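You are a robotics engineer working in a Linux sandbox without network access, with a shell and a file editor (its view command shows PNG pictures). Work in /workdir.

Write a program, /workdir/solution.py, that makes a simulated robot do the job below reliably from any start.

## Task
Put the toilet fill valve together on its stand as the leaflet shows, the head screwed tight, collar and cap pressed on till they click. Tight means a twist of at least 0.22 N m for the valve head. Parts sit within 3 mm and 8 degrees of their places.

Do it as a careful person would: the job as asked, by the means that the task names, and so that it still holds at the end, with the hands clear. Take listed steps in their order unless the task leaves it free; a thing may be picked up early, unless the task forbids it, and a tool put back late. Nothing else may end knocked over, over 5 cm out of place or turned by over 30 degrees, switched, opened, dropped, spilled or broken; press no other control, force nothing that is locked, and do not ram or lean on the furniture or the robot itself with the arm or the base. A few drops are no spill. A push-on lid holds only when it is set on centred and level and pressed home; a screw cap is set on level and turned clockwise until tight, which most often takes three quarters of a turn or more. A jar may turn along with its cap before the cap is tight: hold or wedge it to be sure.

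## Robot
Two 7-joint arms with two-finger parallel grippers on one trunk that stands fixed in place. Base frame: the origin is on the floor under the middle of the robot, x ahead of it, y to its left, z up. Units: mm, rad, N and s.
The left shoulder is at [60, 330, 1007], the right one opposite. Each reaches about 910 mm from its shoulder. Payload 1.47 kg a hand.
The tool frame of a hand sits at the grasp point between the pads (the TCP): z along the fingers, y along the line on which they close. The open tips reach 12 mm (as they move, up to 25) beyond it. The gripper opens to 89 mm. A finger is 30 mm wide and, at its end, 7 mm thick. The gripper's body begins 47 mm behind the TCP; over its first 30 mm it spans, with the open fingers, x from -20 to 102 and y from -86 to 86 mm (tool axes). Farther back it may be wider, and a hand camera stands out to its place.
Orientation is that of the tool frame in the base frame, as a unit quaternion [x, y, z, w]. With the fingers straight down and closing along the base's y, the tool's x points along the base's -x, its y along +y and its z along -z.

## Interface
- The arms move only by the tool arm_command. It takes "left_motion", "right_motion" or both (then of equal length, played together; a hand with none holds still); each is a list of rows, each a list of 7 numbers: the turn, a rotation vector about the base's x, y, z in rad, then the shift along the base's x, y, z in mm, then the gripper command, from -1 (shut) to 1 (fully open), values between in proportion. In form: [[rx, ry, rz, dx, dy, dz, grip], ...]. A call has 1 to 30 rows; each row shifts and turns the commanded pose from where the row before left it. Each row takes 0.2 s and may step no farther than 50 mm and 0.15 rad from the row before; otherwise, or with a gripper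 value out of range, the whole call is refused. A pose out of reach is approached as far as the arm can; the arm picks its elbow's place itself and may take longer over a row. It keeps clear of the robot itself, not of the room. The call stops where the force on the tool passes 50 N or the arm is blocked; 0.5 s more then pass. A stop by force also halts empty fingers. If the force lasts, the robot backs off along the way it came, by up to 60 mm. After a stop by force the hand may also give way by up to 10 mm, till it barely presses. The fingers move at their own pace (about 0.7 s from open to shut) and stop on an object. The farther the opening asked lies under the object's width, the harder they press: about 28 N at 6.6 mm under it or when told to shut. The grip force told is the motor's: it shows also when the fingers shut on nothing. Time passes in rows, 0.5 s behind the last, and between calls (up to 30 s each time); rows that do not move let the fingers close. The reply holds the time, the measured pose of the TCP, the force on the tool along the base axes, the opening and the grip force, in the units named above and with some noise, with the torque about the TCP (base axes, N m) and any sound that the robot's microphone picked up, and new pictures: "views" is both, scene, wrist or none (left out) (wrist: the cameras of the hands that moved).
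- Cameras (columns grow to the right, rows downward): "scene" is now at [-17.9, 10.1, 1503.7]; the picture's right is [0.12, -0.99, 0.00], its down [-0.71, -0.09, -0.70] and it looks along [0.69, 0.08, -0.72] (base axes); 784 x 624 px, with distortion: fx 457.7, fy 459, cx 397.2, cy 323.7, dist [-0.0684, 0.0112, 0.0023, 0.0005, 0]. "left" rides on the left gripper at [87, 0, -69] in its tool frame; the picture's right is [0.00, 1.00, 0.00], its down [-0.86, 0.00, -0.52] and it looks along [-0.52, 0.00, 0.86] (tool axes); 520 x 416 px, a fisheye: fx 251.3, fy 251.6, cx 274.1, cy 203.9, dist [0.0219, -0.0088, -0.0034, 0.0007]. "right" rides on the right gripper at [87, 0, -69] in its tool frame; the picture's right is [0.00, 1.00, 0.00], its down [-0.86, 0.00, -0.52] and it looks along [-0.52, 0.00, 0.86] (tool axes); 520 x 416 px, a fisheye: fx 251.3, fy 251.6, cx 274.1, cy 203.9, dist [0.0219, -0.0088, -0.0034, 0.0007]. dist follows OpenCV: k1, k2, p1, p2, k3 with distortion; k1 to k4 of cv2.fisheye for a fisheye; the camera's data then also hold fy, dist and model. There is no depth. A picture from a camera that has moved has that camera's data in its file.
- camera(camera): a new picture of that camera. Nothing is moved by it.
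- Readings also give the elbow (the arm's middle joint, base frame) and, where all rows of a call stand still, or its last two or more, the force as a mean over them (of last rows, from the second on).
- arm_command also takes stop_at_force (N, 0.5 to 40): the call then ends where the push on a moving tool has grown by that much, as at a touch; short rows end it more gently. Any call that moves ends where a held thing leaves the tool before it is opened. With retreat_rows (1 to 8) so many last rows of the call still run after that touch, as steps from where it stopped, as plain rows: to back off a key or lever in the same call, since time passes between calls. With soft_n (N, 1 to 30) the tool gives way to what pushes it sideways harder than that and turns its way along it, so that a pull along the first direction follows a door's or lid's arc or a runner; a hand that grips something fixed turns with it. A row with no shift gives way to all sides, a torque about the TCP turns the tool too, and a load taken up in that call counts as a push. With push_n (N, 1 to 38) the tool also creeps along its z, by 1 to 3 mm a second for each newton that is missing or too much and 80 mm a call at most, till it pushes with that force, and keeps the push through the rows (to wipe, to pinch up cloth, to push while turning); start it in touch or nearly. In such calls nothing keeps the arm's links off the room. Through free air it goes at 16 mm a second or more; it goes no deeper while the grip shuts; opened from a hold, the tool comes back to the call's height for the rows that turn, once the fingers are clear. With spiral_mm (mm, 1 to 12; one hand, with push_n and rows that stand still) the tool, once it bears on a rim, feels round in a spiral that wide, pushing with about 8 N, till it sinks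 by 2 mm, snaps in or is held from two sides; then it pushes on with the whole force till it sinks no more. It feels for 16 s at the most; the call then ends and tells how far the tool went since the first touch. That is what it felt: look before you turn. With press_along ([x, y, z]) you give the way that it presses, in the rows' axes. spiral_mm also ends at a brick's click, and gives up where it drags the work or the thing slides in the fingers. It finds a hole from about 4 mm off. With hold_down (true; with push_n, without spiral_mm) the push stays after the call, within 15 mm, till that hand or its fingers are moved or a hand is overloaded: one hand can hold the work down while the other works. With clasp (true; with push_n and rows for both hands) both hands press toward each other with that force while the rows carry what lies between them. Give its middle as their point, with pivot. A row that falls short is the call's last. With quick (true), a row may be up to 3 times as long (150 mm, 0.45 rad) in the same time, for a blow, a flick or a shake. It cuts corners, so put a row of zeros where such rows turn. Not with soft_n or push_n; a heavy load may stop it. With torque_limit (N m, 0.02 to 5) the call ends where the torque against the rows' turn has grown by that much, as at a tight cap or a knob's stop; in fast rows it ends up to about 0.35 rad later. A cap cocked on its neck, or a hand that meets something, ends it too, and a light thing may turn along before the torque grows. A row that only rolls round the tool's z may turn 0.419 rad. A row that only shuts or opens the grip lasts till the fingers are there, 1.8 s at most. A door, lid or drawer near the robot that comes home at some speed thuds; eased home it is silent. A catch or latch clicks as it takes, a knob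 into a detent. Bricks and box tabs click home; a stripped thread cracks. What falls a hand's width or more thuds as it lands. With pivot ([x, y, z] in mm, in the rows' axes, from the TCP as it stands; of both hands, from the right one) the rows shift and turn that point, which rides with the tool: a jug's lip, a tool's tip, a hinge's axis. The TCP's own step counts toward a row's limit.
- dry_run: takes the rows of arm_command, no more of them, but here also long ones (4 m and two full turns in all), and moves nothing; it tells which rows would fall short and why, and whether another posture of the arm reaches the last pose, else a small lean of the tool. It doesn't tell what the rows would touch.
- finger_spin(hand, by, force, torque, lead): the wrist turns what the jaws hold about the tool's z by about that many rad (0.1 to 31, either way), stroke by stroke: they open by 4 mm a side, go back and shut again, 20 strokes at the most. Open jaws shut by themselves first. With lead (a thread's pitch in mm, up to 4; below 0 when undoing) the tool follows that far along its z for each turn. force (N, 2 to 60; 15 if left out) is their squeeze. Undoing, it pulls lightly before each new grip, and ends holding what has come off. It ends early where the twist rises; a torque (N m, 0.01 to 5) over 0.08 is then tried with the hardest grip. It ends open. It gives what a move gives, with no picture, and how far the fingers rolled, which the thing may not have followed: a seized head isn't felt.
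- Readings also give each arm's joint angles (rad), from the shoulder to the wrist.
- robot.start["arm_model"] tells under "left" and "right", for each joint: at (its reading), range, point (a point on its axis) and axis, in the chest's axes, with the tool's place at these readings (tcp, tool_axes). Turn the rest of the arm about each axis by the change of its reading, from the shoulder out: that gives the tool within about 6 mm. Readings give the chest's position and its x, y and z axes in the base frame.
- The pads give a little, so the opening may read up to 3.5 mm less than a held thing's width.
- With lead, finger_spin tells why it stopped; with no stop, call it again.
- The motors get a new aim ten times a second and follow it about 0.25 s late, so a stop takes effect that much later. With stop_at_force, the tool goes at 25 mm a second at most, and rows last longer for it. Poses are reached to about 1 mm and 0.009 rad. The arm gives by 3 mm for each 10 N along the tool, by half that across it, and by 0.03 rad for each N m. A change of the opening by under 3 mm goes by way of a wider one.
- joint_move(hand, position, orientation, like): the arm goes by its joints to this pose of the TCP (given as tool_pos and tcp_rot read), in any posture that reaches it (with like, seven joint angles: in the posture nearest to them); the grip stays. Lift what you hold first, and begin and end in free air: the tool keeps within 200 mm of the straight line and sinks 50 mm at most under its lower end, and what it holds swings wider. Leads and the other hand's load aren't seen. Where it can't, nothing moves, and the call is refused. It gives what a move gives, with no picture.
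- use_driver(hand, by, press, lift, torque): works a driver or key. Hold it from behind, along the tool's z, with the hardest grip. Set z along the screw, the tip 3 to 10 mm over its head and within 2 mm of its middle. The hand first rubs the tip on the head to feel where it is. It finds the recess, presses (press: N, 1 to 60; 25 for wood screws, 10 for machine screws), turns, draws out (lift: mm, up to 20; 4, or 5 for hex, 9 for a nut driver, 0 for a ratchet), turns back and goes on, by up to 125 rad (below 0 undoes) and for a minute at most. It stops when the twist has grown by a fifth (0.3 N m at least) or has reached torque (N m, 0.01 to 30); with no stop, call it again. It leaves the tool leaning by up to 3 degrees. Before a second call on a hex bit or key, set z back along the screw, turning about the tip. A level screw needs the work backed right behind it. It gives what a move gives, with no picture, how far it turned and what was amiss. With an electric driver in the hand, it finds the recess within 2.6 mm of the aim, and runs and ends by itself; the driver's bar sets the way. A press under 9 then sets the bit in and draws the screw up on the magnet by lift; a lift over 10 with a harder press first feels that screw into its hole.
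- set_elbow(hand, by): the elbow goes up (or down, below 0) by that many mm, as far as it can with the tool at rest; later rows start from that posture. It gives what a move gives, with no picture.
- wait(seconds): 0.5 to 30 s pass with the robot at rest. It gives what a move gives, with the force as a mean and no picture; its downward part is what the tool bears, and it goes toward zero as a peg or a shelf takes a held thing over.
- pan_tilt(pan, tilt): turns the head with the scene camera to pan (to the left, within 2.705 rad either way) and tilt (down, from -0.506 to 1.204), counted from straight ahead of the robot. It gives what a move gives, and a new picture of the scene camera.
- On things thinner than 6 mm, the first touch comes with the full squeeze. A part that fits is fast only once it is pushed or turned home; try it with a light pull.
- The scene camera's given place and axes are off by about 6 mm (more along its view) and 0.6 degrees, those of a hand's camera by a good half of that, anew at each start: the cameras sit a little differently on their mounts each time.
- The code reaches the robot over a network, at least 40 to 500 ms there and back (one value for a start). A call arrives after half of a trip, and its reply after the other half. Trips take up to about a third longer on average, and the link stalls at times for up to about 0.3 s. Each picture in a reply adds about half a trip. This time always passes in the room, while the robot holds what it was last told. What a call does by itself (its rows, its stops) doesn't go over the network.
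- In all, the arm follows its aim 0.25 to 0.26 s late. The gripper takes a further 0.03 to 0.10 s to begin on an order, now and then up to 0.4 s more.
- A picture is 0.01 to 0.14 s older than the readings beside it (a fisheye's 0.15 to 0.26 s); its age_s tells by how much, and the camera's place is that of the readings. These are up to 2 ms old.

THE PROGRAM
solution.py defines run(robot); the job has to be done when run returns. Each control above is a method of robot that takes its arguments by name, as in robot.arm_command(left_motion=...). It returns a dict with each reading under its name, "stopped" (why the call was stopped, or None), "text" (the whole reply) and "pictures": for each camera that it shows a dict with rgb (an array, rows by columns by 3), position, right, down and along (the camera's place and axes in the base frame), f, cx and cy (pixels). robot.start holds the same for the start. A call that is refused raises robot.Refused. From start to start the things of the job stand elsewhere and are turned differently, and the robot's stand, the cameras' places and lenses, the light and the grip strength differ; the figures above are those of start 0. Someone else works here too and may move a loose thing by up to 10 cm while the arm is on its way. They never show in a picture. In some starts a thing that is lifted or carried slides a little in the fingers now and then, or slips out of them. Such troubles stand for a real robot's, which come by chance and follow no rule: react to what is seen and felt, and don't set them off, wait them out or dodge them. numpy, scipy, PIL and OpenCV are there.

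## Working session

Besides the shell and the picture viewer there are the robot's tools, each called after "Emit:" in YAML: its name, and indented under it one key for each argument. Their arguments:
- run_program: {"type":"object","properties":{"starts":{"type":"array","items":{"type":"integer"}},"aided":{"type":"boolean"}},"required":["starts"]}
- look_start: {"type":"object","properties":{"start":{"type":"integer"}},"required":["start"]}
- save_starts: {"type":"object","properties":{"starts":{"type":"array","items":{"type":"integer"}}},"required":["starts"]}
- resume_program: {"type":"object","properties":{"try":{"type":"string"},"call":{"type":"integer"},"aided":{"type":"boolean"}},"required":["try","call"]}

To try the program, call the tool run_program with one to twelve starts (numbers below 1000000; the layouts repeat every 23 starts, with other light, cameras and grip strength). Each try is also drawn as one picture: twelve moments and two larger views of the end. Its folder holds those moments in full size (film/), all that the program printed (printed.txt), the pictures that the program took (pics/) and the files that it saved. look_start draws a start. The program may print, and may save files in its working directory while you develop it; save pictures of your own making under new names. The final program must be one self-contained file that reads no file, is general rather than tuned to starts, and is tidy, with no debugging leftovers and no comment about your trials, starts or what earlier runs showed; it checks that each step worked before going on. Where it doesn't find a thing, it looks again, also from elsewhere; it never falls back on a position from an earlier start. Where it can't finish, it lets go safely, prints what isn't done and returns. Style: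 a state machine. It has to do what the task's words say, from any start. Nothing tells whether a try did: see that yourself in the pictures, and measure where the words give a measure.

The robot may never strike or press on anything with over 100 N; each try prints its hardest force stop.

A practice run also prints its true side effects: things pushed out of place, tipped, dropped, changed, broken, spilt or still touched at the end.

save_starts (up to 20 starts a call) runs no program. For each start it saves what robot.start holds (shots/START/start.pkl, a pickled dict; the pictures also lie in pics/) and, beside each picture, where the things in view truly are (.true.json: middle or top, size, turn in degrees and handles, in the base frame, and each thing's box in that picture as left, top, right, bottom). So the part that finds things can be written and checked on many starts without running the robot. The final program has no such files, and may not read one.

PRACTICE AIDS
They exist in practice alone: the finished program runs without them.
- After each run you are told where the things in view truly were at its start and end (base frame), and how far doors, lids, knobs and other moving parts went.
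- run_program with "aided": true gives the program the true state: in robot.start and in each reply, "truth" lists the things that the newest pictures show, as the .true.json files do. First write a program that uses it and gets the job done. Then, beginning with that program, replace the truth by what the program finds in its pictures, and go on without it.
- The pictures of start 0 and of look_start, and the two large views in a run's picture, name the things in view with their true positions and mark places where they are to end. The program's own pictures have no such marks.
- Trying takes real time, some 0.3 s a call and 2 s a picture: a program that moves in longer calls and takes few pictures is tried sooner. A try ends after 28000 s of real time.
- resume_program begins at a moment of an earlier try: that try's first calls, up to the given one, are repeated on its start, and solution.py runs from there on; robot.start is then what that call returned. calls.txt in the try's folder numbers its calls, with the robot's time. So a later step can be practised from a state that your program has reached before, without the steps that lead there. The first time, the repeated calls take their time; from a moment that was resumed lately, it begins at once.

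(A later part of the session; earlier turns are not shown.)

```bash
cd /workdir; cat src/f_plan.py
```

```text
# ---------------------------------------------------------------- planning

RING_TILT = 1.1     # flat enough for the hand camera to pass the tube on the way down
TILTS = {1.1: 0.0, 0.85: 0.15, 0.6: 0.5, 0.45: 0.65, 0.3: 0.75, 0.0: 1.0}      # with their costs
TAKING_TILTS = {**TILTS, -0.3: 1.2, -0.6: 2.5}                                  # for a part that has fallen over
LEAVING_TILTS = {**TAKING_TILTS, 1.35: 0.8, -0.6: 1.3, -0.85: 1.5}
ALL_ROUND = np.arange(-12, 12) * np.pi / 12
PLAY = 14           # the fingers open by this much more than a part is wide
LIFT = 45           # of the hand between two strokes on the valve head
DETOUR = 2.0        # the cost of putting a part down on its way
HIGH = 270          # above the table, a height from which the hand can go anywhere
PEEK = 38           # above its hold, the height from which the hand takes a last look at a part
CAMERA = np.array([87.0, 0.0, -69.0])       # in the tool's frame


def filled(corners, count=5):
    """Points spread over a solid with these corners."""
    return np.unique(np.linspace(corners[:, None], corners[None], count).reshape(-1, 3).round(), axis=0)


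def hand_points(width):
    """Points of the hand, in the tool's frame, at an opening."""
    half, tip = width / 2, finger_tip(width)
    knuckle = (54 + 0.37 * width, -46 - 0.28 * width)
    finger = np.r_[filled(box((-15, 15), (half, half + 7), (tip, tip - 12)), 3),
                   filled(box((-15, 15), (half, half + 13), (tip - 12, tip - 42)), 3),
                   filled(np.r_[box((-15, 15), (half + 13,), (tip - 42,)), box((-9, 9), knuckle[:1], knuckle[1:])])]
    shell = np.r_[box((-24, 24), (-48, 48), (-47,)), box((-36, 36), (-42, 42), (-150,))]
    return np.r_[finger, finger * [1, -1, 1], filled(shell, 9), filled(box((-55,), (-17, 17), (-84, -120))),
                 filled(box((72, 102), (-17, 17), (-62, -100)), 3)]


def link_balls(arm, q):
    """Middles and radii of balls that cover the arm from the elbow to the flange."""
    tcp, tool, points, axes = arm.chain.forward(q)
    along, wrist, elbow, across = tool[:, :, 2], points[:, 5], points[:, 3], axes[:, 5]
    middles = [tcp - 170 * along, tcp - 225 * along, wrist - 15 * along, wrist + 65 * across, wrist - 65 * across]
    middles += [wrist + share * (elbow - wrist) for share in (0.3, 0.55, 0.8, 1.0)]
    return np.stack(middles, 1), np.array([42, 48, 52, 45, 45, 70, 90, 100, 100])


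def grasp_offset(width, low, tilt):
    """How far a part's waist is ahead of the TCP, and its underside below it."""
    tip, sine, cosine = finger_tip(width), abs(np.sin(tilt)), np.cos(tilt)
    return np.sign(tilt) * max(0.0, tip * sine - 15 * cosine - 3), low + tip * cosine + 15 * sine


def reach_below(width, rot):
    """How far the hand reaches below its TCP."""
    return -(hand_points(width) @ rot[2]).min()


def leaning(body):
    return float(np.arccos(np.clip(body.rot[2, 2], -1, 1)))


def fallen_to(kind, body):
    """The lean at which a part comes to rest when it is let go on the table in a pose."""
    lean = leaning(body)
    if lean < kind.steady:
        return 0.0
    return kind.lying if lean < kind.lying + 0.25 and kind is not WASHER else np.pi


@dataclass
class Hold:
    """One way to come at a part or at the stand."""
    arm: Arm
    tilt: float
    azimuth: float
    width: float
    offset: tuple       # of the held part from the TCP: ahead and below
    top: float = 0      # above the table, the height that the hand comes down from
    cost: float = 0

    @classmethod
    def upright(cls, kind, arm, tilt, azimuth, top=0):
        return cls(arm, tilt, azimuth, kind.width, grasp_offset(kind.width, kind.low, tilt), top, TILTS.get(tilt, 0))

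    @property
    def rot(self):
        return attitude(self.azimuth, self.tilt)

    def tcp(self, foot):
        return foot - heading(self.azimuth) * self.offset[0] + UP * self.offset[1]


class Planner:
    """Finds ways for the hands that keep clear of the things, the other arm and the room."""

    def __init__(self, world, arms):
        self.world, self.arms = world, arms
        self.failed = []        # the holds that have been tried in vain on the present part, with its places

    def other(self, arm):
        return next(each for each in self.arms if each is not arm)

    def obstacles(self, without=(), berth=0):
        """Upright cylinders as x, y, radius, top."""
        rows = [(0, 0, 0, -1e3)]
        for kind, foot in self.world.loose().items():
            if kind is STAND and kind not in without:
                rows += [(*foot[:2], 58, foot[2] + 20), (*foot[:2], 28 + berth, foot[2] + self.world.stack_height())]
            elif kind not in without:
                height = max(kind.shape.height, 2 * kind.shape.radius * (kind in self.world.upset))
                rows.append((*foot[:2], kind.shape.radius, foot[2] + height))
        return np.array(rows)

    def beyond(self, points, corners=()):
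        """How far points lie outside the ground plan that the things and some more corners span."""
        edges = ConvexHull([*self.world.spread()[:, :2], *corners], qhull_options="QJ").equations
        return (points[..., :2] @ edges[:, :2].T + edges[:, 2]).max(-1)

    def beyond_room(self, points):
        """How far points lie outside the ground plan that the robot and the things span: it holds no wall."""
        return self.beyond(points, [arm.shoulder[:2] - [behind, 0] for arm in self.arms for behind in (0, 200)])

    def pulled_in(self, arm, place):
        """A place of the tool, drawn toward the robot as far as it takes to be near the known room."""
        places = place - np.outer(np.arange(0, 300, 10), heading(bearing(-arm.shoulder * [1, 0.5, 0], place)))
        return places[np.argmax(self.beyond_room(places) < 45)]

    def inside_room(self, arm, q):
        """How well elbow and wrist keep to the known room in each posture."""
        return 25 - self.beyond_room(arm.chain.forward(q)[2][:, [3, 5]]).max(1)

    def gaps(self, arm, q, width, obstacles, load=None):
        """The least gap between the arm and the things, the table or the other arm, in each posture."""
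        tcp, tool, _, _ = arm.chain.forward(q)
        hand = hand_points(width)
        if load is not None:
            hand = np.r_[hand, load.world(box(*[np.array([-0.8, 0.8]) * load.shape.radius] * 2, (0, load.shape.height)))]
        balls, radii = link_balls(arm, q)
        points = np.concatenate([hand @ tool.transpose(0, 2, 1) + tcp[:, None], balls], 1)
        sizes = np.r_[np.zeros(len(hand)), radii]
        beside = apart(points[:, :, None], obstacles) - obstacles[:, 2]
        above = points[:, :, 2:] - obstacles[:, 3]
        gaps = np.hypot(np.maximum(beside, 0), np.maximum(above, 0)) + np.minimum(np.maximum(beside, above), 0)
        other = self.other(arm)
        idle, idle_radii = link_balls(other, other.idle[None])
        idle, idle_radii = np.r_[idle[0], [3 * idle[0, 0] - 2 * idle[0, 1]]], np.r_[idle_radii, 105]
        to_other = np.linalg.norm(points[:, :, None] - idle, axis=3) - idle_radii
        to_table = (balls[..., 2] - radii).min(1) - self.world.table + 5
        return np.minimum((np.minimum(gaps.min(2), to_other.min(2)) - sizes).min(1), to_table)

    def clearance(self, arm, q, width, obstacles):
        """The gaps of these postures, but less where the arm reaches out into the unknown room."""
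        to_room = self.inside_room(arm, q)
        return np.minimum(self.gaps(arm, q, width, obstacles), np.where(to_room > 0, np.inf, 18 + to_room))

    def rate(self, ways, foot, without):
        """Those of one arm's holds that can be had at a place, with their costs; the cheapest first."""
        arm, width = ways[0].arm, ways[0].width + PLAY
        rots, lows = np.array([way.rot for way in ways]), np.array([way.tcp(foot) for way in ways])
        highs = np.array([at_height(place, self.world.table + way.top) for way, place in zip(ways, lows)])
        q, easy = arm.chain.inverse(np.r_[lows, highs], np.r_[rots, rots])
        low, high = np.split(q, 2)
        swerves = np.abs([(way.azimuth - bearing(arm.shoulder, foot) + np.pi) % (2 * np.pi) - np.pi for way in ways])
        bent = (low[:, 5] * high[:, 5] > 0) & (np.minimum(abs(low[:, 5]), abs(high[:, 5])) > 0.25)
        obstacles = self.obstacles(without)
        gaps = np.minimum(*np.split(self.clearance(arm, q, width, obstacles), 2))
        sight = np.linspace(lows + rots @ CAMERA + UP * PEEK, foot + UP * 10, 12)[:-1, :, None]
        blind = ((apart(sight, obstacles) < obstacles[:, 2]) & (sight[..., 2] < obstacles[:, 3])).any((0, 2))
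        failures = sum(np.linalg.norm(rotvec(rots @ hold.rot.T), axis=1) < 0.35
                       for hold, place in self.failed if hold.arm is arm and apart(place, foot) < 25)
        strain = np.maximum(abs(low[:, 3] - 2), abs(high[:, 3] - 2)) - 0.8
        outreach = self.beyond_room(lows + rots @ CAMERA) - 40
        already = (apart(lows, arm.aim) < 30) & (np.linalg.norm(rotvec(rots @ arm.aim_rot.T), axis=1) < 0.14)
        costs = (np.maximum([16 - gaps, 5 - gaps, strain, outreach], 0).T @ [0.25, 2, 3, 0.04] + 3 * (blind + failures) - 0.8 * already
                 + 3 * np.minimum(swerves, 0.6 + swerves / 4) * [0.3 + max(way.tilt, 0) for way in ways])
        good = np.all(np.split(easy, 2), 0) & (bent | (swerves < 0.01)) & (gaps > 1)
        rated = [replace(way, cost=way.cost + cost) for way, cost, usable in zip(ways, costs, good) if usable]
        return sorted(rated, key=lambda way: way.cost)

    def holds(self, kind, foot, arm, tilts, without, top):
        """For each tilt, the best way for an arm to hold an upright part with its foot at a place."""
        ways = [Hold.upright(kind, arm, tilt, bearing(arm.shoulder, foot) + swerve, top)
                for tilt in tilts for swerve in np.arange(-6, 7) * (0.15 if tilt > 0.4 else 0.25)]
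        return {way.tilt: way for way in self.rate(ways, foot, without)[::-1]}

    def picks(self, kind, foot):
        for top in (200, 120):
            ways = {(arm, tilt): way for arm in self.arms for tilt, way in self.holds(kind, foot, arm, TILTS, [kind], top).items()}
            if ways:
                break
        return ways

    def fittings(self, kind):
        seat = self.world.where(STAND) + UP * kind.rest
        tilts = (RING_TILT,) if kind.ring else tuple(TILTS)
        return {(arm, tilt): way for arm in self.arms if arm.calibrated
                for tilt, way in self.holds(kind, seat, arm, tilts, [kind, STAND], HIGH - 15).items()}

    def fitting(self, kind):
        """The best hold on a part that is on the stand."""
        ways = self.fittings(kind).values()
        if not ways:
            raise Trouble("the stand is out of reach")
        return min(ways, key=lambda way: way.cost + 0.5 * way.arm.parked)

    @staticmethod
    def pair(takes, gives):
        """The cheapest two holds with the same arm and tilt: (cost, take, give)."""
        pairs = [(takes[key].cost + gives[key].cost + 0.5 * key[0].parked, takes[key], gives[key]) for key in takes if key in gives]
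        return min(pairs, key=lambda pair: pair[0], default=(np.inf, None, None))

    def room_at(self, kind, spots):
        """The gap between a part, if it stood there, and the other things."""
        others = self.obstacles([kind])
        return (apart(spots[..., None, :], others) - others[:, 2]).min(-1) - kind.shape.radius

    def free_spots(self, kind, near):
        """Empty places among the things, where the table must be; roomy ones near a place first."""
        feet = self.world.spread()[:, :2]
        spots = box(*[np.arange(low, high, 20) for low, high in zip(feet.min(0), feet.max(0))], [self.world.table])
        gaps, depths = self.room_at(kind, spots), -self.beyond(spots)
        good = (depths > 0) & (gaps > 25)
        order = np.argsort((apart(spots, near) - 3 * np.minimum(gaps, 70) - 2 * np.minimum(depths, 50))[good])
        return spots[good][order]

    def delivery(self, kind):
        """Holds that take an upright part to the stand, or to a spot from where that is easier; or None."""
        takes, gives = self.picks(kind, self.world.where(kind)), self.fittings(kind)
        least, *way = *self.pair(takes, gives), None
        for spot in self.free_spots(kind, self.world.where(kind))[:120:2] if takes and gives else ():
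            if least < DETOUR + 2 + sum(min(hold.cost for hold in holds.values()) for holds in (takes, gives)):
                break
            there = self.picks(kind, spot)
            cost, take, give = self.pair(takes, there)
            cost += DETOUR + self.pair(there, gives)[0]
            if cost < least:
                least, way = cost, (take, give, spot)
        return way if least < np.inf else None

    def leavings(self, kind, arm, width, load, tilt, origin):
        """Holds at a tilt and free spots, handy and near its origin, for putting down what an arm holds."""
        body = load.within(0, attitude(0, tilt).T)
        offset = body.world(UP * kind.waist)[0], max(-body.lowest(), reach_below(width, attitude(0, tilt)) + 2)
        near = origin - heading(bearing(arm.shoulder, origin)) * max(apart(arm.shoulder, origin) - 580, 0)
        for spot in self.free_spots(kind, near)[:120:12]:
            ways = [Hold(arm, tilt, bearing(arm.shoulder, spot) + swerve, width, offset, 130) for swerve in ALL_ROUND]
            yield from ((way, spot) for way in self.rate(ways, spot, [kind])[::3] if way.cost < 6)

    def fallen_picks(self, kind, body, cramped):
        """The holds on a part that has fallen over: one for each arm, tilt and way that it then sits in the hand.

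        Where it is cramped, the fingers may come from any side, with less play and with their edges.
        """
        waist, axis, best = body.world(UP * kind.waist), body.rot[:, 2], {}
        width = 2 * apart(body.world(kind.shape.rim_lines()[0]), waist).max() - 5 if cramped else 2 * kind.shape.radius - 1
        offsets = {tilt: np.array(grasp_offset(width, max(2, waist[2] - body.lowest() - 10), tilt)) for tilt in TAKING_TILTS}
        along = bearing((0, 0), axis) + box((0, np.pi), (0, 0.12, -0.12), [0]).sum(1)
        for arm, (top, extra) in product(self.arms, ((200, 0), (120, 1))):
            ways = [Hold(arm, tilt, azimuth, width, offsets[tilt] + [shift, 0], top,
                         cost + extra + 0.5 * arm.parked + 12 * abs(attitude(azimuth, 0)[:, 1] @ axis) + 0.3 * abs(shift))
                    for tilt, cost in TAKING_TILTS.items() for shift in ((0, 7, -7) if cramped else (0,))
                    for azimuth in (bearing(arm.shoulder, waist) + ALL_ROUND if cramped or abs(axis[2]) > 0.9 else along)]
            for way in self.rate(ways, at_height(waist, body.lowest()), [kind]):
                key = arm, way.tilt, heading(way.azimuth) @ axis > 0.5
                best[key] = min(best.get(key, way), way, key=lambda each: each.cost)
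        return list(best.values())

    def tumbles(self, kind, body, final):
        """Ways to take a fallen part up and put it down turned: (take, give, spot, how it comes to rest); the best first."""
        if final and leaning(body) - kind.steady > max(TAKING_TILTS) - min(LEAVING_TILTS):
            return
        place, options = at_height(body.world(UP * kind.waist), body.lowest()), []
        takes = self.fallen_picks(kind, body, False) or ([] if final else self.fallen_picks(kind, body, True))
        for take, (tilt, cost) in product(takes, LEAVING_TILTS.items()):
            load = body.within(take.tcp(place), take.rot)
            left = load.within(0, attitude(0, tilt).T)
            fall, lean = max(left.lowest() + reach_below(take.width, attitude(0, tilt)), 0), fallen_to(kind, left)
            cost += take.cost + fall / 10 + (4 + 4 * lean + 3 * abs(leaning(left) - lean) if lean else 2 * leaning(left) / kind.steady)
            if not (final and lean):
                options.append((cost, take, load, tilt, lean))
        for _, take, load, tilt, lean in sorted(options, key=lambda option: option[0])[:12]:
            for give, spot in islice(self.leavings(kind, take.arm, take.width, load, tilt, place), 8):
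                yield take, give, spot, kind.resting(spot, lean, bearing((0, 0), give.rot @ load.rot[:, 2]))

    def righting(self, kind):
        """Holds and a spot that stand a fallen part up, or leave it so that the next move can; or None."""
        fallback = None
        for *way, after in islice(self.tumbles(kind, self.world.body(kind), False), 40):
            if leaning(after) == 0 or next(self.tumbles(kind, after, True), None):
                return way
            fallback = fallback or way
        return fallback

    def outermost(self, arm):
        """The place among the things that lies farthest out on this arm's side."""
        return max(self.world.spread(), key=lambda foot: bearing(arm.shoulder, foot) * arm.shoulder[1])

    def parking(self, arm):
        """A pose out of the other arm's way, as high and as far back as the elbow has room for."""
        azimuth = bearing(arm.shoulder, self.outermost(arm))
        poses = [(arm.shoulder + heading(azimuth) * 420 + UP * up, attitude(azimuth, tilt))
                 for up, tilt in ((250, 0.6), (195, 0.35), (145, 0))]
        roomy = self.inside_room(arm, arm.chain.inverse(*zip(*poses))[0]) > 0
        return poses[np.argmax(roomy) if roomy.any() else -1]

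    def lookout(self, arm, share, tilt):
        """A pose from which the hand camera sees the table, some share of the way from the middle to the arm's side."""
        target = self.world.middle() + share * (self.outermost(arm) - self.world.middle())
        azimuth, reach = bearing(arm.shoulder, target), np.clip(apart(arm.shoulder, target) - 120, 480, 620)
        return at_height(arm.shoulder + heading(azimuth) * reach, self.world.table + HIGH), attitude(azimuth, tilt)

    def stand_views(self, arm):
        """Poses within reach from which the hand camera sees the stand from different sides."""
        top = self.world.where(STAND) + UP * self.world.stack_height()
        radial = bearing(arm.shoulder, top)
        poses = [(top - heading(radial + swerve) * back + UP * up, attitude(radial + swerve, tilt))
                 for swerve, tilt, back, up in ((0, 0.4, 120, 70), (0.8, 0.4, 100, 70), (-0.8, 0.4, 100, 70),
                                                (-0.45, 1.0, 60, 55), (0.45, 1.0, 60, 55), (0, 1.1, 40, 45))]
        q, easy = arm.chain.inverse(*zip(*poses))
        good = easy & (self.clearance(arm, q, arm.width, self.obstacles()) > 18)
        return [pose for pose, usable in zip(poses, good) if usable]

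    def viewpoint(self, hold, kind, sides=(0,)):
        """A pose short of the stand, or to its side if that is better over the table, to see it past a held part."""
        arm, over = hold.arm, hold.tcp(self.world.where(STAND) + UP * (kind.entry + 20))
        places, rots, costs = [], [], []
        for distance, side in product((100, 85, 70, 55, 40), sides):
            spin = turn(UP * distance * np.sin(side) / apart(arm.shoulder, over))
            places.append(arm.shoulder + spin @ (over - heading(hold.azimuth) * distance * np.cos(side) - arm.shoulder))
            rots.append(spin @ hold.rot)
            costs.append(self.beyond(places[-1]) + 0.4 * apart(places[-1], arm.aim) - 10 * distance)
        q, easy = arm.chain.inverse(places, rots)
        best = np.argmin(costs + 1e4 * ~(easy & (self.clearance(arm, q, 89, self.obstacles()) > 18)))
        return places[best], rots[best]

    def stroke(self):
        """The hold on the valve head that leaves the widest turn to both sides, and that turn."""
        foot = self.world.where(STAND) + UP * HEAD.rest
        obstacles, swerves, options = self.obstacles([STAND]), np.arange(-15, 16) * 0.1, []
        for arm, tilt in product(self.arms, (0.0, 0.15, 0.3, 0.45, 0.6, 0.75)):
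            hold = Hold.upright(HEAD, arm, tilt, bearing(arm.shoulder, foot))
            rots, good = [turn(UP * swerve) @ hold.rot for swerve in swerves], True
            for lift in (0, LIFT):
                q, easy = arm.chain.inverse([hold.tcp(foot) + UP * lift] * len(rots), rots)
                good &= easy & (q[:, 3] > 0.7) & (q[:, 5] > 0.3) & (self.clearance(arm, q, HEAD.width + PLAY, obstacles) > 10)
            reach = np.abs(swerves[~good]).min(initial=1.6) - 0.1
            if arm.calibrated and reach > 0.15:
                options.append((reach - tilt - 0.1 * arm.parked, hold, reach))
        if not options:
            raise Trouble("the valve head is out of reach for turning")
        return max(options, key=lambda option: option[0])[1:]

    def ladder(self, arm, place, rot, floor):
        """For each of a row of levels from a floor up, the nearest place within reach in line with a place, and the posture there."""
        levels = np.maximum(self.world.table + np.arange(60, HIGH + 100, 30), floor)
        places = np.array([at_height(place, level) for level in (*levels, place[2])])
        q, easy = arm.chain.inverse(places, [rot] * len(places))
        easy[-1] = True
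        rungs = (abs(places[:, 2] - levels[:, None]) + 1e4 * ~easy).argmin(1)
        return zip(places[rungs], q[rungs])

    def way(self, arm, place, rot):
        """A start near the tool and an end near a place, between which the arm can swing: low, but clear.

        An empty hand gives the stand a wide berth, in case it has been moved. A part is carried close over the table.
        """
        berth, floor = (90, place[2]) if arm.load is None else (10, min(place[2], arm.aim[2]))
        obstacles, goal = np.r_[self.obstacles(berth=berth), [(0, 0, 1e4, self.world.table)]], arm.chain.inverse(place, rot)[0]
        options = []
        starts = self.ladder(arm, self.pulled_in(arm, arm.aim), arm.aim_rot, arm.aim[2])
        for (start, first), (end, last) in zip(starts, self.ladder(arm, self.pulled_in(arm, place), rot, floor)):
            path = np.linspace(arm.joints if np.array_equal(start, arm.aim) else first, last, 16)[1:]
            if end[2] < place[2] - 1:
                if np.abs(last - goal)[0, [4, 6]].max() > 0.5:
                    continue
                path = np.r_[path, np.linspace(last, goal[0], 5)]
            gap = self.gaps(arm, path, arm.width, obstacles, arm.load).min()
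            if gap > 18:
                return start, end
            options.append((gap, start, end, path))
        _, start, end, path = max(options, key=lambda option: option[0])
        now, *ahead = self.gaps(arm, np.r_[[arm.joints], path], arm.width, self.obstacles(), arm.load)
        if min(ahead) < min(now - 3, 2):
            raise Trouble(f"no free way for the {arm.side} arm")
        return start, end
```

```bash
cd /workdir; cat src/g_job.py
```

```text
# ---------------------------------------------------------------- the job

PATIENCE = 70       # steps that one part may take
KNOCKS = 6          # unexpected touches that one part may cost
SEARCHES = (((1, 0), 0.8), ((0.5, -0.25), 0.55), ((0.8, 0.25), 1.0), ((1, 0), 0.6), ((0.6, 0.1), 0.9))     # lookouts of each search
TWIST = 0.3         # N m that the valve head has to withstand: a margin over what counts as tight


def require(condition, trouble):
    if not condition:
        raise Trouble(trouble)


class Job:
    """The state machine: each state does one step, checks it, and returns the state that follows."""

    def __init__(self, robot):
        self.robot = robot
        self.arms = [Arm(robot, side) for side in ("left", "right")]
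        self.world = World(robot.start["head pan, tilt"][0])
        self.planner = Planner(self.world, self.arms)
        self.arm = self.arms[0]         # the arm at work
        self.todo = list(PARTS)
        self.take = self.give = None    # the holds that take the part up and put it down
        self.spot = None                # where it is put down on its way, if it can't go straight to the stand
        self.trying = None              # the hold and the place at which the hand is about to take it or leave it
        self.sweep = 0.0                # half of a stroke that turns the head
        self.felt = None                # the height at which the part was let go on the stand
        self.steps = self.searches = self.knocks = 0    # since the last part was done

    @property
    def part(self):
        return self.todo[0]

    def step(self, state):
        self.steps += 1
        if self.steps > PATIENCE or self.knocks > KNOCKS or state == self.finish:
            return self.finish()
        try:
            return state()
        except (Trouble, self.robot.Refused) as trouble:
            print(f"Setback: {trouble}.")
            return self.recover

    # ------------------------------------------------------------ moves

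    def free_move(self, stopped):
        self.knocks += knocked(stopped)
        require(not stopped, f"the {self.arm.side} arm was stopped: {stopped}")

    def travel(self, arm, place, rot):
        """Up and in, across by the joints, and carefully out and down to a pose."""
        start, end = self.planner.way(arm, place, rot)
        self.arm, arm.parked = arm, False
        for corner in (at_height(arm.aim, start[2]), start):
            if np.linalg.norm(corner - arm.aim) > 1:
                self.free_move(arm.slide(corner, step=15))
        self.free_move(arm.swing(end, rot))
        if end[2] < place[2] - 1:
            self.free_move(arm.slide(at_height(end, place[2]), step=20))
        for corner in (at_height(place, arm.aim[2]), place):
            if np.linalg.norm(corner - arm.aim) > 1:
                self.free_move(arm.feel(corner, 5, 6))

    def park(self, arm):
        if not arm.parked:
            self.travel(arm, *self.planner.parking(arm))
            arm.idle, arm.parked = arm.joints, True

    def go(self, arm, place, rot):
        self.park(self.planner.other(arm))
        self.travel(arm, place, rot)

    def unplaced(self):
        return [kind for kind in THINGS if kind not in self.world.stack]

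    # ------------------------------------------------------------ finding things

    def begin(self):
        self.world.observe(View(self.robot.start["pictures"]["scene"]), THINGS, rough=True)
        for arm in self.arms:
            self.arm = arm
            arm.raise_elbow()
            self.free_move(arm.swing(*self.planner.parking(arm)))
            arm.idle, arm.parked = arm.joints, True
        return self.search

    def search(self):
        """Looks over the table with the head's camera, then with each hand's from two places."""
        if self.searches == len(SEARCHES):
            return self.finish
        shares, tilt = SEARCHES[self.searches]
        if self.searches:
            self.world.upset.setdefault(self.part, self.world.middle())
        self.searches += 1
        for arm in self.arms:
            self.park(arm)
        self.world.observe(View(self.robot.camera(camera="scene")["pictures"]["scene"]), self.unplaced(), rough=True)
        for arm in self.arms:
            arm.open_to(89)
            for share in shares:
                self.go(arm, *self.planner.lookout(arm, share, tilt))
                self.world.observe(arm.look(), self.unplaced())
            if self.needs_calibration(arm):
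                self.calibrate_hand(arm)
        require(self.world.where(STAND) is not None, "the stand is not to be seen")
        return self.review if self.world.where(self.part) is None else self.choose

    def needs_calibration(self, arm):
        wanted = not arm.calibrated and arm.calibrations < 4 and self.world.where(STAND) is not None
        return wanted and len(self.planner.stand_views(arm)) >= 3

    def calibrate_hand(self, arm):
        """Finds how a hand's camera sits on its mount, and the table's height, from views of the stand."""
        views, foot = [], self.world.where(STAND)
        arm.calibrations += 1
        for pose in self.planner.stand_views(arm):
            self.go(arm, *pose)
            views.append(arm.look())
            self.world.observe(views[-1], [STAND])
            if self.world.where(STAND) is None or apart(self.world.where(STAND), foot) > 25:
                return
        table_known = any(each.calibrated for each in self.arms)
        mount, foot, misfit = calibrate(views, foot, self.world.stack_bodies, 1 if table_known else 20)
        if misfit < 0.7:
            arm.mount, arm.calibrated, self.world.table = mount, True, foot[2]
            self.world.note(STAND, foot)

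    # ------------------------------------------------------------ taking a part up

    def plan(self):
        upright = leaning(self.world.body(self.part)) < 0.5
        way = upright and self.planner.delivery(self.part) or self.planner.righting(self.part)
        if way is None:
            self.world.doubt(self.part)
            raise Trouble(f"the {self.part.name} is out of reach")
        self.take, self.give, self.spot = way

    def choose(self):
        if self.world.where(self.part) is None or self.world.where(STAND) is None:
            return self.search
        for arm in self.arms:
            if self.needs_calibration(arm):
                self.calibrate_hand(arm)
                return self.choose
        self.plan()
        return self.approach

    def approach(self):
        """Goes over the part and looks whether it and its neighbours are still where they were."""
        before, arm = self.take, self.take.arm
        self.trying = before, self.world.where(self.part)
        over = at_height(before.tcp(self.world.where(self.part)), self.world.table + before.top)
        self.go(arm, over, before.rot)
        arm.open_to(89)
        if self.part not in self.world.observe(arm.look(), self.unplaced()):
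            return self.rethink
        if self.world.where(self.part) is None or self.world.where(STAND) is None:
            return self.search
        self.plan()
        same = self.take.arm is arm and np.linalg.norm(rotvec(self.take.rot @ before.rot.T)) < 0.14
        if same and apart(over, self.take.tcp(self.world.where(self.part))) < 25:
            return self.grasp
        return self.approach

    def grasp(self):
        """Looks at the part once more from close by, takes hold of it and lifts it."""
        part, arm, world = self.part, self.arm, self.world
        place, axis = world.where(part), world.body(part).rot[:, 2]
        self.free_move(arm.slide(at_height(self.take.tcp(place), arm.aim[2]), self.take.rot))
        arm.open_to(self.take.width + PLAY)
        self.free_move(arm.feel(self.take.tcp(place) + UP * PEEK, 5, 5))
        if part not in world.observe(arm.look(), [part]):
            return self.rethink
        body = world.body(part)
        if apart(place, world.where(part)) > 8 or axis @ body.rot[:, 2] < 0.95:
            return self.choose
        self.take.azimuth += np.cross(axis, body.rot[:, 2])[2]
        self.close_on(self.take, body)
        world.note(part, None)
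        self.free_move(arm.slide(arm.aim + UP * 50, step=10))
        self.check_grip()
        self.trying = None
        return self.offer if self.spot is None else self.set_down

    def rethink(self):
        """Doubts the place and the hold from which the part did not show."""
        self.world.doubt(self.part)
        self.give_up_hold()
        return self.choose

    def give_up_hold(self):
        if self.trying:
            self.planner.failed.append(self.trying)
        self.trying = None

    def close_on(self, hold, body):
        """Lowers the open fingers round the part and shuts them."""
        arm, waist = self.arm, body.world(UP * self.part.waist)
        place = hold.tcp(at_height(waist, body.lowest()))
        self.world.disturb(self.part, waist)
        self.free_move(arm.slide(at_height(place, arm.aim[2]), hold.rot))
        if arm.feel(place + UP, 4, 4):
            require(arm.place[2] < place[2] + 3, f"a finger met something beside the {self.part.name}")
            place = at_height(place, arm.place[2] + 1)
        arm.trim(place, (1.5, 1.5, 0.9))
        arm.open_to(0)
        arm.span = arm.width
        require(arm.width > 4 and (leaning(body) > 0.5 or hold.width != self.part.width or abs(arm.width - hold.width) < 4),
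                f"the fingers have not shut on the {self.part.name} as they should")
        across = arm.rot[:, 1]
        arm.carry(replace(body, foot=body.foot - across * ((waist - arm.place) @ across)))

    def check_grip(self):
        require(abs(self.arm.width - self.arm.span) < 4, f"the {self.part.name} is not in the fingers as it should be")

    def let_go(self):
        """Takes the load off the hand and opens the fingers."""
        arm = self.arm
        arm.relax()
        arm.open_to(max(arm.span, arm.width) + PLAY)
        arm.load = None

    def put_aside(self):
        """Chooses a free spot for a part that is held badly."""
        arm = self.arm
        tilts = sorted(LEAVING_TILTS, key=lambda tilt: leaning(arm.load.within(0, attitude(0, tilt).T)))
        way = next((way for tilt in tilts
                    for way in self.planner.leavings(self.part, arm, arm.width, arm.load, tilt, self.world.upset[self.part])), None)
        require(way, f"no free spot for the {self.part.name}")
        (self.give, self.spot), arm.span = way, arm.width
        return self.set_down

    def set_down(self):
        """Puts the part on a free spot of the table, to be taken up anew."""
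        arm, part, world = self.arm, self.part, self.world
        self.trying = self.give, self.spot
        self.go(arm, self.give.tcp(self.spot) + UP * 60, self.give.rot)
        self.trying = None
        self.check_grip()
        world.observe(arm.look(), [kind for kind in self.unplaced() if kind is not part], [arm.carried()])
        if self.planner.room_at(part, self.spot) < 12:
            return self.put_aside
        ground = max(arm.place[2] - arm.carried().lowest() - 6, reach_below(arm.width, arm.rot) + 1.5)
        place = arm.aim + UP * (world.table + ground - arm.place[2])
        if not arm.feel(place + UP * 18, 5, 4):
            arm.slide(place, step=2, stop_at_force=4)
        self.check_grip()
        world.expect(part, arm.carried())
        self.let_go()
        self.free_move(arm.slide(arm.aim + UP * 70, step=10))
        world.observe(arm.look(), [part])
        return self.choose

    # ------------------------------------------------------------ putting it on the stand

    def offer(self):
        """Brings the part before the stand and measures both in one picture, till two pictures agree."""
        arm, world = self.arm, self.world
        self.go(arm, *self.planner.viewpoint(self.give, self.part, (0, 0.5, -0.5, 1, -1)))
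        for _ in range(3):
            view, stand = arm.look(), world.where(STAND)
            self.check_grip()
            body, support = fit_held(view, arm.carried(), arm.rot[:, 1])
            require(support > 0.3, f"the {self.part.name} has moved in the fingers")
            foot, support = locate(view, world.stack_bodies(stand), [body], 8)
            if support < 0.45:
                return self.follow_stand(view, body)
            world.note(STAND, foot)
            if apart(foot, stand) < 1.2:
                break
        arm.carry(body)
        return self.insert

    def follow_stand(self, view, held):
        require(STAND in self.world.observe(view, [STAND], [held]), "the stand is not where it was")
        give = self.planner.fittings(self.part).get((self.arm, self.give.tilt))
        require(give, "the stand has been moved out of reach")
        self.give = give
        return self.offer

    def tcp_for(self, height, rot):
        """The place of the tool that has the held part on the stand's axis, its foot at a height."""
        return self.world.where(STAND) + UP * height - rot @ self.arm.load.foot

    def foot_height(self):
        return self.arm.carried().foot[2] - self.world.table

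    def insert(self):
        """Feels the part onto the stack."""
        arm, part = self.arm, self.part
        self.free_move(arm.slide(at_height(self.tcp_for(0, self.give.rot), arm.aim[2]), self.give.rot, step=15))
        over = self.tcp_for(part.entry + 3.5, arm.rot)
        self.free_move(arm.slide(arm.aim + over - arm.place, step=5, stop_at_force=5))
        arm.trim(over, (0.6, 0.6, 1.5))
        arm.slide(arm.aim - UP * 9, step=1.5, stop_at_force=4)
        self.check_grip()
        if self.foot_height() > part.entry - 3:
            self.feel_round()
        return self.lower

    def feel_round(self):
        """Slides the part lightly over the rim in a spiral till it sinks in."""
        arm = self.arm
        middle, rim = arm.aim - UP * 4, max(self.part.entry, self.foot_height() - 0.5)
        spiral = [middle + heading(angle) * 0.19 * angle for angle in np.sqrt(np.arange(1, 61) * 9.5)]
        for first in range(0, len(spiral), 4):
            arm.play([np.r_[0, 0, 0, shift] for shift in np.diff([arm.aim, *spiral[first:first + 4]], axis=0)])
            self.check_grip()
            if self.foot_height() < rim - 3:
                arm.slide(at_height(arm.place, arm.aim[2]))
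                return
        raise Trouble(f"the {self.part.name} does not go on")

    def lower(self):
        """Lowers the part till it rests."""
        arm, part = self.arm, self.part
        if self.foot_height() > part.rest + 15:
            arm.slide(arm.aim - UP * (self.foot_height() - part.rest - 6), step=5, stop_at_force=8)
        arm.slide(arm.aim - UP * (self.foot_height() - part.rest + 7), step=1.5, stop_at_force=4)
        self.check_grip()
        return self.press if part.fixing == "click" else self.release

    def press(self):
        """Presses the held part home till it clicks."""
        arm = self.arm
        for force in (8, 15, 21, 28):
            if not self.clicked():
                arm.bear_down(force)
        return self.release

    def clicked(self):
        return any(sound in arm.heard for arm in self.arms for sound in ("snap", "click"))

    def release(self):
        arm = self.arm
        self.felt = self.foot_height()
        self.let_go()
        viewpoint, _ = self.planner.viewpoint(self.give, self.part)
        self.free_move(arm.slide(at_height(arm.aim, viewpoint[2] + 10), step=10))
        self.free_move(arm.slide(viewpoint))
        return self.inspect

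    def inspect(self):
        """Looks whether the part sits where it belongs."""
        part, world = self.part, self.world
        world.stack.pop(part, None)
        view, height = self.arm.look(), None
        if self.felt is not None and abs(self.felt - part.rest) < 2.5:
            height = world.height_on_stand(view, part, part.rest - 1, part.rest + 1)
        if height is None:
            height = world.height_on_stand(view, part, part.seat, part.entry + 3)
        if height is None:
            world.observe(view, self.unplaced())
            return self.choose
        world.stack[part] = height
        world.note(part, None)
        if height > part.rest + 2.5 or (part.fixing == "click" and not self.clicked()):
            return self.regrip
        return self.grip_head if part.fixing == "screw" else self.next_part

    def next_part(self):
        part = self.todo.pop(0)
        self.world.stack[part], self.planner.failed = part.seat, []
        self.steps = self.searches = self.knocks = 0
        for arm in self.arms:
            arm.heard = ""
        return self.choose if self.todo else self.finish

    # ------------------------------------------------------------ screwing the head on

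    def grip_head(self):
        """Brings the open fingers over the head, turned as far back as they go."""
        hold, self.sweep = self.planner.stroke()
        self.give = replace(hold, azimuth=hold.azimuth + self.sweep)
        foot = self.world.where(STAND) + UP * self.world.stack[HEAD]
        self.go(hold.arm, hold.tcp(foot) + UP * LIFT, hold.rot)
        self.arm.open_to(HEAD.width + PLAY)
        self.free_move(self.arm.slide(self.arm.aim, self.give.rot))
        return self.screw

    def screw(self):
        """One clockwise stroke, bearing down and giving way sideways so that the stand stays where it is."""
        arm, world = self.arm, self.world
        height = world.height_on_stand(arm.look(), HEAD, max(HEAD.seat, world.stack[HEAD] - 3), world.stack[HEAD] + 1.5)
        require(height is not None, "the valve head is not where it was")
        world.stack[HEAD] = height
        self.close_on(self.give, Body(HEAD.shape, world.where(STAND) + UP * height))
        arm.slide(arm.aim - UP * 7, step=4)
        pieces = int(np.ceil(2 * self.sweep / 0.61))
        stiff = any(arm.twist(2 * self.sweep / pieces, 0.101, 0.35, torque_limit=0.18) or arm.torque[2] > 0.15 for _ in range(pieces))
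        if stiff and height > HEAD.seat + 3:
            arm.slide(arm.aim, self.give.rot)
            raise Trouble("the valve head jams")
        tight = stiff and self.tighten()
        self.let_go()
        self.free_move(arm.slide(arm.aim + UP * LIFT, step=15))
        if tight:
            return self.next_part
        self.free_move(arm.slide(arm.aim, self.give.rot))
        return self.screw

    def tighten(self):
        """Twists on slowly, with a push that neither the stand nor the fingers slip at; tells whether it held."""
        arm = self.arm
        for push in (9, 12, 6):
            arm.bear_down(push)
            arm.rest()
            if arm.twist(0.1, 0.01, torque_limit=TWIST - min(arm.torque[2], 0)):
                arm.bear_down(push)
                arm.twist(0.08, 0.005, torque_limit=1.4 * TWIST)
                return True
        return False

    # ------------------------------------------------------------ setbacks

    def threaded(self):
        """Whether the held part is on the stand rather than above or beside it."""
        stand = self.world.where(STAND)
        return stand is not None and apart(self.arm.carried().foot, stand) < 12 and self.foot_height() < self.part.entry - 3

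    def recover(self):
        """Frees the hand, keeping hold of a part that would fall."""
        self.give_up_hold()
        if not self.withdraw():
            return self.put_aside
        return self.review if self.world.where(self.part) is None else self.choose

    def withdraw(self):
        """Lifts the hand, opened first unless it holds a loose part; tells whether it is empty."""
        arm = self.arm
        arm.rest()
        arm.relax()
        if arm.load is not None and arm.width > 4 and not self.threaded():
            arm.slide(arm.aim + UP * 20, step=10)
            return False
        if arm.grip == -1:
            self.world.disturb(self.part, arm.place)
            self.let_go()
        if arm.aim[2] < self.world.table + HIGH - 40:
            arm.slide(at_height(arm.aim, self.world.table + HIGH - 30), step=10)
        return True

    def review(self):
        """Goes to look at the stand."""
        if self.world.where(STAND) is None or not any(arm.calibrated for arm in self.arms):
            return self.search
        self.give, self.felt = self.planner.fitting(self.part), None
        self.go(self.give.arm, *self.planner.viewpoint(self.give, self.part))
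        self.arm.open_to(89)
        self.world.observe(self.arm.look(), [STAND])
        return self.search if self.world.where(STAND) is None else self.inspect

    def regrip(self):
        """Takes hold again of a part that is on the stand but not home."""
        part, world = self.part, self.world
        height = part.rest if world.stack[part] < part.rest + 4 else world.stack[part]
        foot, self.give = world.where(STAND) + UP * height, self.planner.fitting(part)
        self.go(self.give.arm, at_height(self.give.tcp(foot), world.table + self.give.top), self.give.rot)
        self.arm.open_to(part.width + PLAY)
        self.close_on(self.give, Body(part.shape, foot))
        del world.stack[part]
        if self.threaded():
            return self.lower
        self.free_move(self.arm.slide(self.arm.aim + UP * 20, step=5))
        return self.offer

    # ------------------------------------------------------------ the end

    def finish(self):
        """Puts down what is still held, takes the hands away and tells how far the job got."""
        for _ in range(5):
            if self.arm.grip == -1:
                self.give_up_hold()
                self.attempt(lambda: self.withdraw() or self.put_aside()())
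        for arm in self.arms:
            self.attempt(self.park, arm)
        if self.todo:
            print("Not done: " + ", ".join(part.name for part in self.todo) + ".")
        else:
            print("The fill valve is put together.")

    def attempt(self, action, *arguments):
        try:
            action(*arguments)
        except (Trouble, self.robot.Refused) as trouble:
            print(f"Setback: {trouble}.")


def run(robot):
    job = Job(robot)
    state = job.begin
    while state:
        state = job.step(state)
```

```bash
cd /workdir; export OMP_NUM_THREADS=1; cat brief.sh calls.sh last.sh; ls runs | tail -30; sh brief.sh 041_start87 | head -120
```

```text
# brief.sh RUN [width]: states and notes, no moves
d=$(ls -d /workdir/runs/$1 | tail -1); f=$d/log.txt; [ -f $f ] || f=$d/printed.txt
grep -v '^    #' $f | sed 's/ real=.*//; s/true={.name.: .[a-z ]*., .centre.: /true=/; s/, .size.*tilt.:/ tilt/; s/, .foot_top_z.*//' | cut -c1-${2:-150}
# calls.sh RUN from to: all lines between two calls
d=$(ls -d /workdir/runs/$1 | tail -1); f=$d/log.txt; [ -f $f ] || f=$d/printed.txt
awk -v a=$2 -v b=$3 '/^    #/{n=substr($1,2)+0} n>=a&&n<=b' $f | sed 's/STOP stopped in row/STOP/; s/(.* hand): the force on the tool changed.*//; s/ r=0.00//; s/ r=-0.00//; s/ real=.*//; s/true={.name.: .[a-z ]*., .centre.: /true=/; s/, .size.*tilt.:/ tilt/; s/, .foot_top_z.*//; s/  */ /g' | cut -c1-${4:-150}
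# last.sh RUN: setbacks of each try in a batch
for d in /workdir/runs/$1_*; do echo "## $(basename $d)"; awk '/^== /{st=$2" "$3" "$4" #"$6} /^Setback|^Trace|^Not done|REFUSED/{print "  ",st,substr($0,1,110)} /\[truth\] moved/{print "     ",$0}' $d/log.txt | head -${2:-30}; done
039_start5
039_start55
039_start57
039_start65
039_start80
039_start9
040_start55
040_start57
040_start61
040_start65
040_start69
040_start70
040_start71
040_start72
040_start74
040_start76
040_start77
040_start79
041_start80
041_start81
041_start82
041_start83
041_start84
041_start85
041_start86
041_start87
041_start88
041_start89
041_start90
041_start91
== begin [cone washer] call 0 t=0
   observe stand:0.3/26 washer:0.4/24 collar:0.2/593 cup:0.4/29 filter:0.6/25 head:0.4/22 seal:0.6/25 cap:0.5/22 holder:0.5/20
== search [cone washer] call 4 t=11
   observe stand:0.6/26 washer:0.8/24 collar:0.5/26 cup:0.8/29 filter:1.1/25 head:0.5/22 seal:1.2/25 cap:1.0/22 holder:1.1/20
   observe stand*:0.7/4 washer*:0.8/6 collar*:0.7/5 cup*:0.8/3 filter*:0.9/3 head:0.5/22 seal*:1.0/4 cap:1.0/22 holder*:0.9/5
   observe stand*:1.3/5 washer*:1.7/7 collar*:1.5/6 cup*:1.6/4 filter*:1.9/4 head*:0.7/8 seal*:2.0/5 cap*:0.9/6 holder*:1.8/4
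   observe stand*:1.9/4
   observe stand*:1.9/5
   observe stand*:1.9/4
   observe stand*:1.9/5
   observe stand*:2.0/5
   locate shift=[-0.57 -0.19  0.  ] support=0.64 err=[1.7 4.1 0.5] tilt=0
   locate shift=[-4.07  0.55  0.  ] support=0.67 err=[-1.8  4.8  0.5] tilt=0
   locate shift=[ 1.6  -3.18  0.  ] support=0.67 err=[3.9 1.1 0.5] tilt=0
   locate shift=[-3.26  0.94  0.  ] support=0.64 err=[-1.   5.2  0.5] tilt=0
   locate shift=[-1.41  0.56  0.  ] support=0.73 err=[0.9 4.8 0.5] tilt=0
   locate shift=[-0.07 -0.05  0.  ] support=0.91 err=[-0.8  0.2 -0.8] tilt=0
   locate shift=[ 0.15 -0.04  0.  ] support=0.86 err=[-0.6  0.2 -0.8] tilt=0
   locate shift=[ 0.08 -0.07  0.  ] support=0.85 err=[-0.6  0.1 -0.8] tilt=0
   locate shift=[-0.06  0.05  0.  ] support=0.89 err=[-0.8  0.3 -0.8] tilt=0
   locate shift=[0.16 0.03 0.  ] support=0.85 err=[-0.6  0.2 -0.8] tilt=0
   locate shift=[-0.07 -0.04  0.  ] support=0.92 err=[-0.8  0.2 -0.8] tilt=0
   locate shift=[ 0.15 -0.02  0.  ] support=0.86 err=[-0.6  0.2 -0.8] tilt=0
   locate shift=[ 0.07 -0.06  0.  ] support=0.84 err=[-0.6  0.1 -0.8] tilt=0
   locate shift=[-0.07  0.02  0.  ] support=0.88 err=[-0.8  0.2 -0.8] tilt=0
   locate shift=[ 0.15 -0.01  0.  ] support=0.85 err=[-0.6  0.2 -0.8] tilt=0
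   calibrate 5 views mount=[ 0.61 -0.08  0.19  4.52 -1.07  1.24] foot=[705.29 126.21 738.72] misfit=0.26 err=[-0.7  0.2 -0.8] tilt=0
   observe stand*:2.0/3 washer*:2.0/6 collar*:2.0/4 cup*:2.0/1 filter*:2.0/1 head*:1.6/1 seal*:2.0/3 cap*:1.7/4 holder*:2.0/2
   observe stand*:2.0/1 washer*:2.0/2 collar*:2.0/1 cup*:2.0/1 filter:2.0/1 head:1.6/1 seal*:2.0/0 cap*:2.0/1 holder*:2.0/2
   observe stand*:2.0/1
   observe stand*:2.0/1
   observe stand*:2.0/1
   observe stand*:2.0/1
   observe stand*:2.0/1
   observe stand*:2.0/1
   locate shift=[-0.19 -0.02  0.  ] support=0.97 err=[-0.5 -0.4 -0.8] tilt=0
   locate shift=[ 0.32 -0.78  0.  ] support=0.89 err=[ 0.  -1.2 -0.8] tilt=0
   locate shift=[-0.61  1.26  0.  ] support=0.90 err=[-0.9  0.9 -0.8] tilt=0
   locate shift=[-0.42  1.38  0.  ] support=0.89 err=[-0.7  1.  -0.8] tilt=0
   locate shift=[-0.45  0.71  0.  ] support=0.94 err=[-0.7  0.3 -0.8] tilt=0
   locate shift=[-0.75  0.92  0.  ] support=0.86 err=[-1.1  0.5 -0.8] tilt=0
   locate shift=[ 0.3  -0.09  0.  ] support=0.96 err=[ 0.7  0.3 -0.5] tilt=0
   locate shift=[ 0.07 -0.22  0.  ] support=0.87 err=[ 0.4  0.2 -0.5] tilt=0
   locate shift=[-0.    0.05  0.  ] support=0.88 err=[ 0.4  0.4 -0.5] tilt=0
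   locate shift=[-0.02  0.07  0.  ] support=0.91 err=[ 0.4  0.5 -0.5] tilt=0
   locate shift=[0.01 0.31 0.  ] support=0.93 err=[ 0.4  0.7 -0.5] tilt=0
   locate shift=[-0.15  0.01  0.  ] support=0.90 err=[ 0.2  0.4 -0.5] tilt=0
   locate shift=[ 0.26 -0.05  0.  ] support=0.96 err=[ 0.6  0.3 -0.4] tilt=0
   locate shift=[ 0.04 -0.2   0.  ] support=0.88 err=[ 0.4  0.2 -0.4] tilt=0
   locate shift=[-0.01  0.09  0.  ] support=0.89 err=[ 0.4  0.5 -0.4] tilt=0
   locate shift=[-0.02  0.03  0.  ] support=0.92 err=[ 0.4  0.4 -0.4] tilt=0
   locate shift=[0.04 0.28 0.  ] support=0.94 err=[ 0.4  0.6 -0.4] tilt=0
   locate shift=[-0.12 -0.02  0.  ] support=0.90 err=[ 0.2  0.3 -0.4] tilt=0
   calibrate 6 views mount=[ 0.16  0.03  0.38  0.76 -1.71 -1.01] foot=[706.38 126.37 739.05] misfit=0.26 err=[ 0.4  0.4 -0.4] tilt=0
== choose [cone washer] call 57 t=86
   plan cone washer right tilt=1.1 az=0.65->0.61 cost=0.6+-0.8 spot=None
== approach [cone washer] call 57 t=86
   observe stand:1.5/1 washer*:2.0/1 collar*:2.0/1 cup:2.0/1 filter:2.0/1 head:1.6/1 seal:2.0/0 cap:2.0/1 holder:2.0/2
   plan cone washer right tilt=1.1 az=0.65->0.61 cost=-0.2+0.0 spot=None
== grasp [cone washer] call 62 t=94
   observe washer*:2.0/1
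== offer [cone washer] call 71 t=112
      [truth] moved lock collar [689.0, 249.0, 748.0] -> [734.0, 317.0, 748.0] tilt 0
   fit_held shift=[ 0.93 -0.15  1.  ] lean=0.2 support=0.64 err=[ 1.5  0.3 -0.3] tilt=0
   locate shift=[ 0.61 -0.12  0.  ] support=0.92 err=[ 1.   0.2 -0.4] tilt=0
== insert [cone washer] call 75 t=116
== lower [cone washer] call 80 t=123
== release [cone washer] call 82 t=131
== inspect [cone washer] call 86 t=138
      [truth] moved cone washer [613.0, 156.0, 931.0] -> [706.0, 126.0, 767.0] tilt 0
   height_on_stand cone washer 20.249705407262685 stand err=[ 0.9  0.4 -0.4] tilt=0 true=[706.0, 126.0, 767.0] tilt 0
== next_part [cone washer] call 88 t=139
== choose [lock collar] call 88 t=139
   plan lock collar left tilt=1.1 az=-0.13->-0.30 cost=0.0+0.0 spot=None
== approach [lock collar] call 88 t=139
   observe stand*:1.5/1 collar*:0.7/0 cup*:2.0/2 filter*:2.0/2 head:1.6/1 seal*:2.0/1 cap:2.0/1 holder*:2.0/1
   plan lock collar left tilt=1.1 az=-0.02->-0.30 cost=0.0+0.0 spot=None
== approach [lock collar] call 94 t=148
   observe stand*:1.5/1 collar*:1.6/0 cup:2.0/2 filter:2.0/2 head:1.6/1 seal*:2.0/2 cap:2.0/1 holder:2.0/1
   plan lock collar left tilt=1.1 az=-0.02->-0.30 cost=-0.8+0.0 spot=None
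== grasp [lock collar] call 100 t=156
   observe collar*:2.0/0
== offer [lock collar] call 111 t=176
   fit_held shift=[ 0.12 -0.47  0.63] lean=0.1 support=0.71 err=[-0.1 -0.2 -0. ] tilt=0
   locate shift=[-1.54 -0.82  0.  ] support=0.94 err=[-0.6 -0.4 -0.4] tilt=0
   fit_held shift=[ 0.14 -0.37  0.61] lean=0.1 support=0.71 err=[-0.1 -0.1  0.1] tilt=0
   locate shift=[0.04 0.09 0.  ] support=0.93 err=[-0.6 -0.3 -0.4] tilt=0
== insert [lock collar] call 117 t=181
== lower [lock collar] call 121 t=187
== press [lock collar] call 123 t=195
== release [lock collar] call 123 t=195
== inspect [lock collar] call 127 t=202
      [truth] moved lock collar [675.0, 218.0, 933.0] -> [706.0, 126.0, 783.0] tilt 0
   height_on_stand lock collar 36.0 stand err=[-0.2 -0.  -0.4] tilt=0 true=[706.0, 126.0, 783.0] tilt 0
== next_part [lock collar] call 129 t=203
== choose [float cup] call 129 t=203
   plan float cup left tilt=1.1 az=-0.54->-0.31 cost=0.1+0.0 spot=None
== approach [float cup] call 129 t=203
   observe stand:1.5/0 cup*:2.0/1 filter:2.0/2 head:1.6/1 seal:2.0/2 cap:2.0/1 holder:2.0/1
   plan float cup left tilt=1.1 az=-0.54->-0.31 cost=-0.7+0.0 spot=None
== grasp [float cup] call 133 t=208
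   observe cup*:2.0/0
== offer [float cup] call 143 t=224
   fit_held shift=[ 0.05 -0.31  1.  ] lean=0.2 support=0.88 err=[-0.1  0.1 -0.4] tilt=0
   locate shift=[-0.1  -0.02  0.  ] support=0.89 err=[-0.3 -0.1 -0.4] tilt=0
== insert [float cup] call 148 t=230
== lower [float cup] call 153 t=238
== release [float cup] call 155 t=244
== inspect [float cup] call 159 t=251
   height_on_stand float cup 50.0 stand err=[-0.7 -0.1 -0.4] tilt=0 true=[705.0, 126.0, 816.0] tilt 0
== next_part [float cup] call 161 t=252
== choose [inlet filter] call 161 t=252
   plan inlet filter left tilt=1.1 az=-0.64->-0.31 cost=0.0+0.0 spot=None
== approach [inlet filter] call 161 t=252
   observe stand:1.5/1 filter*:2.0/1 head:1.6/1 seal:2.0/2 cap:2.0/1 holder:2.0/1
   plan inlet filter left tilt=1.1 az=-0.64->-0.31 cost=-0.8+0.0 spot=None
== grasp [inlet filter] call 165 t=258
   observe filter*:2.0/0
== offer [inlet filter] call 175 t=275
   fit_held shift=[-0.03 -0.29 -0.05] lean=0.2 support=0.75 err=[ 0.4 -0.2 -1.3] tilt=0
```

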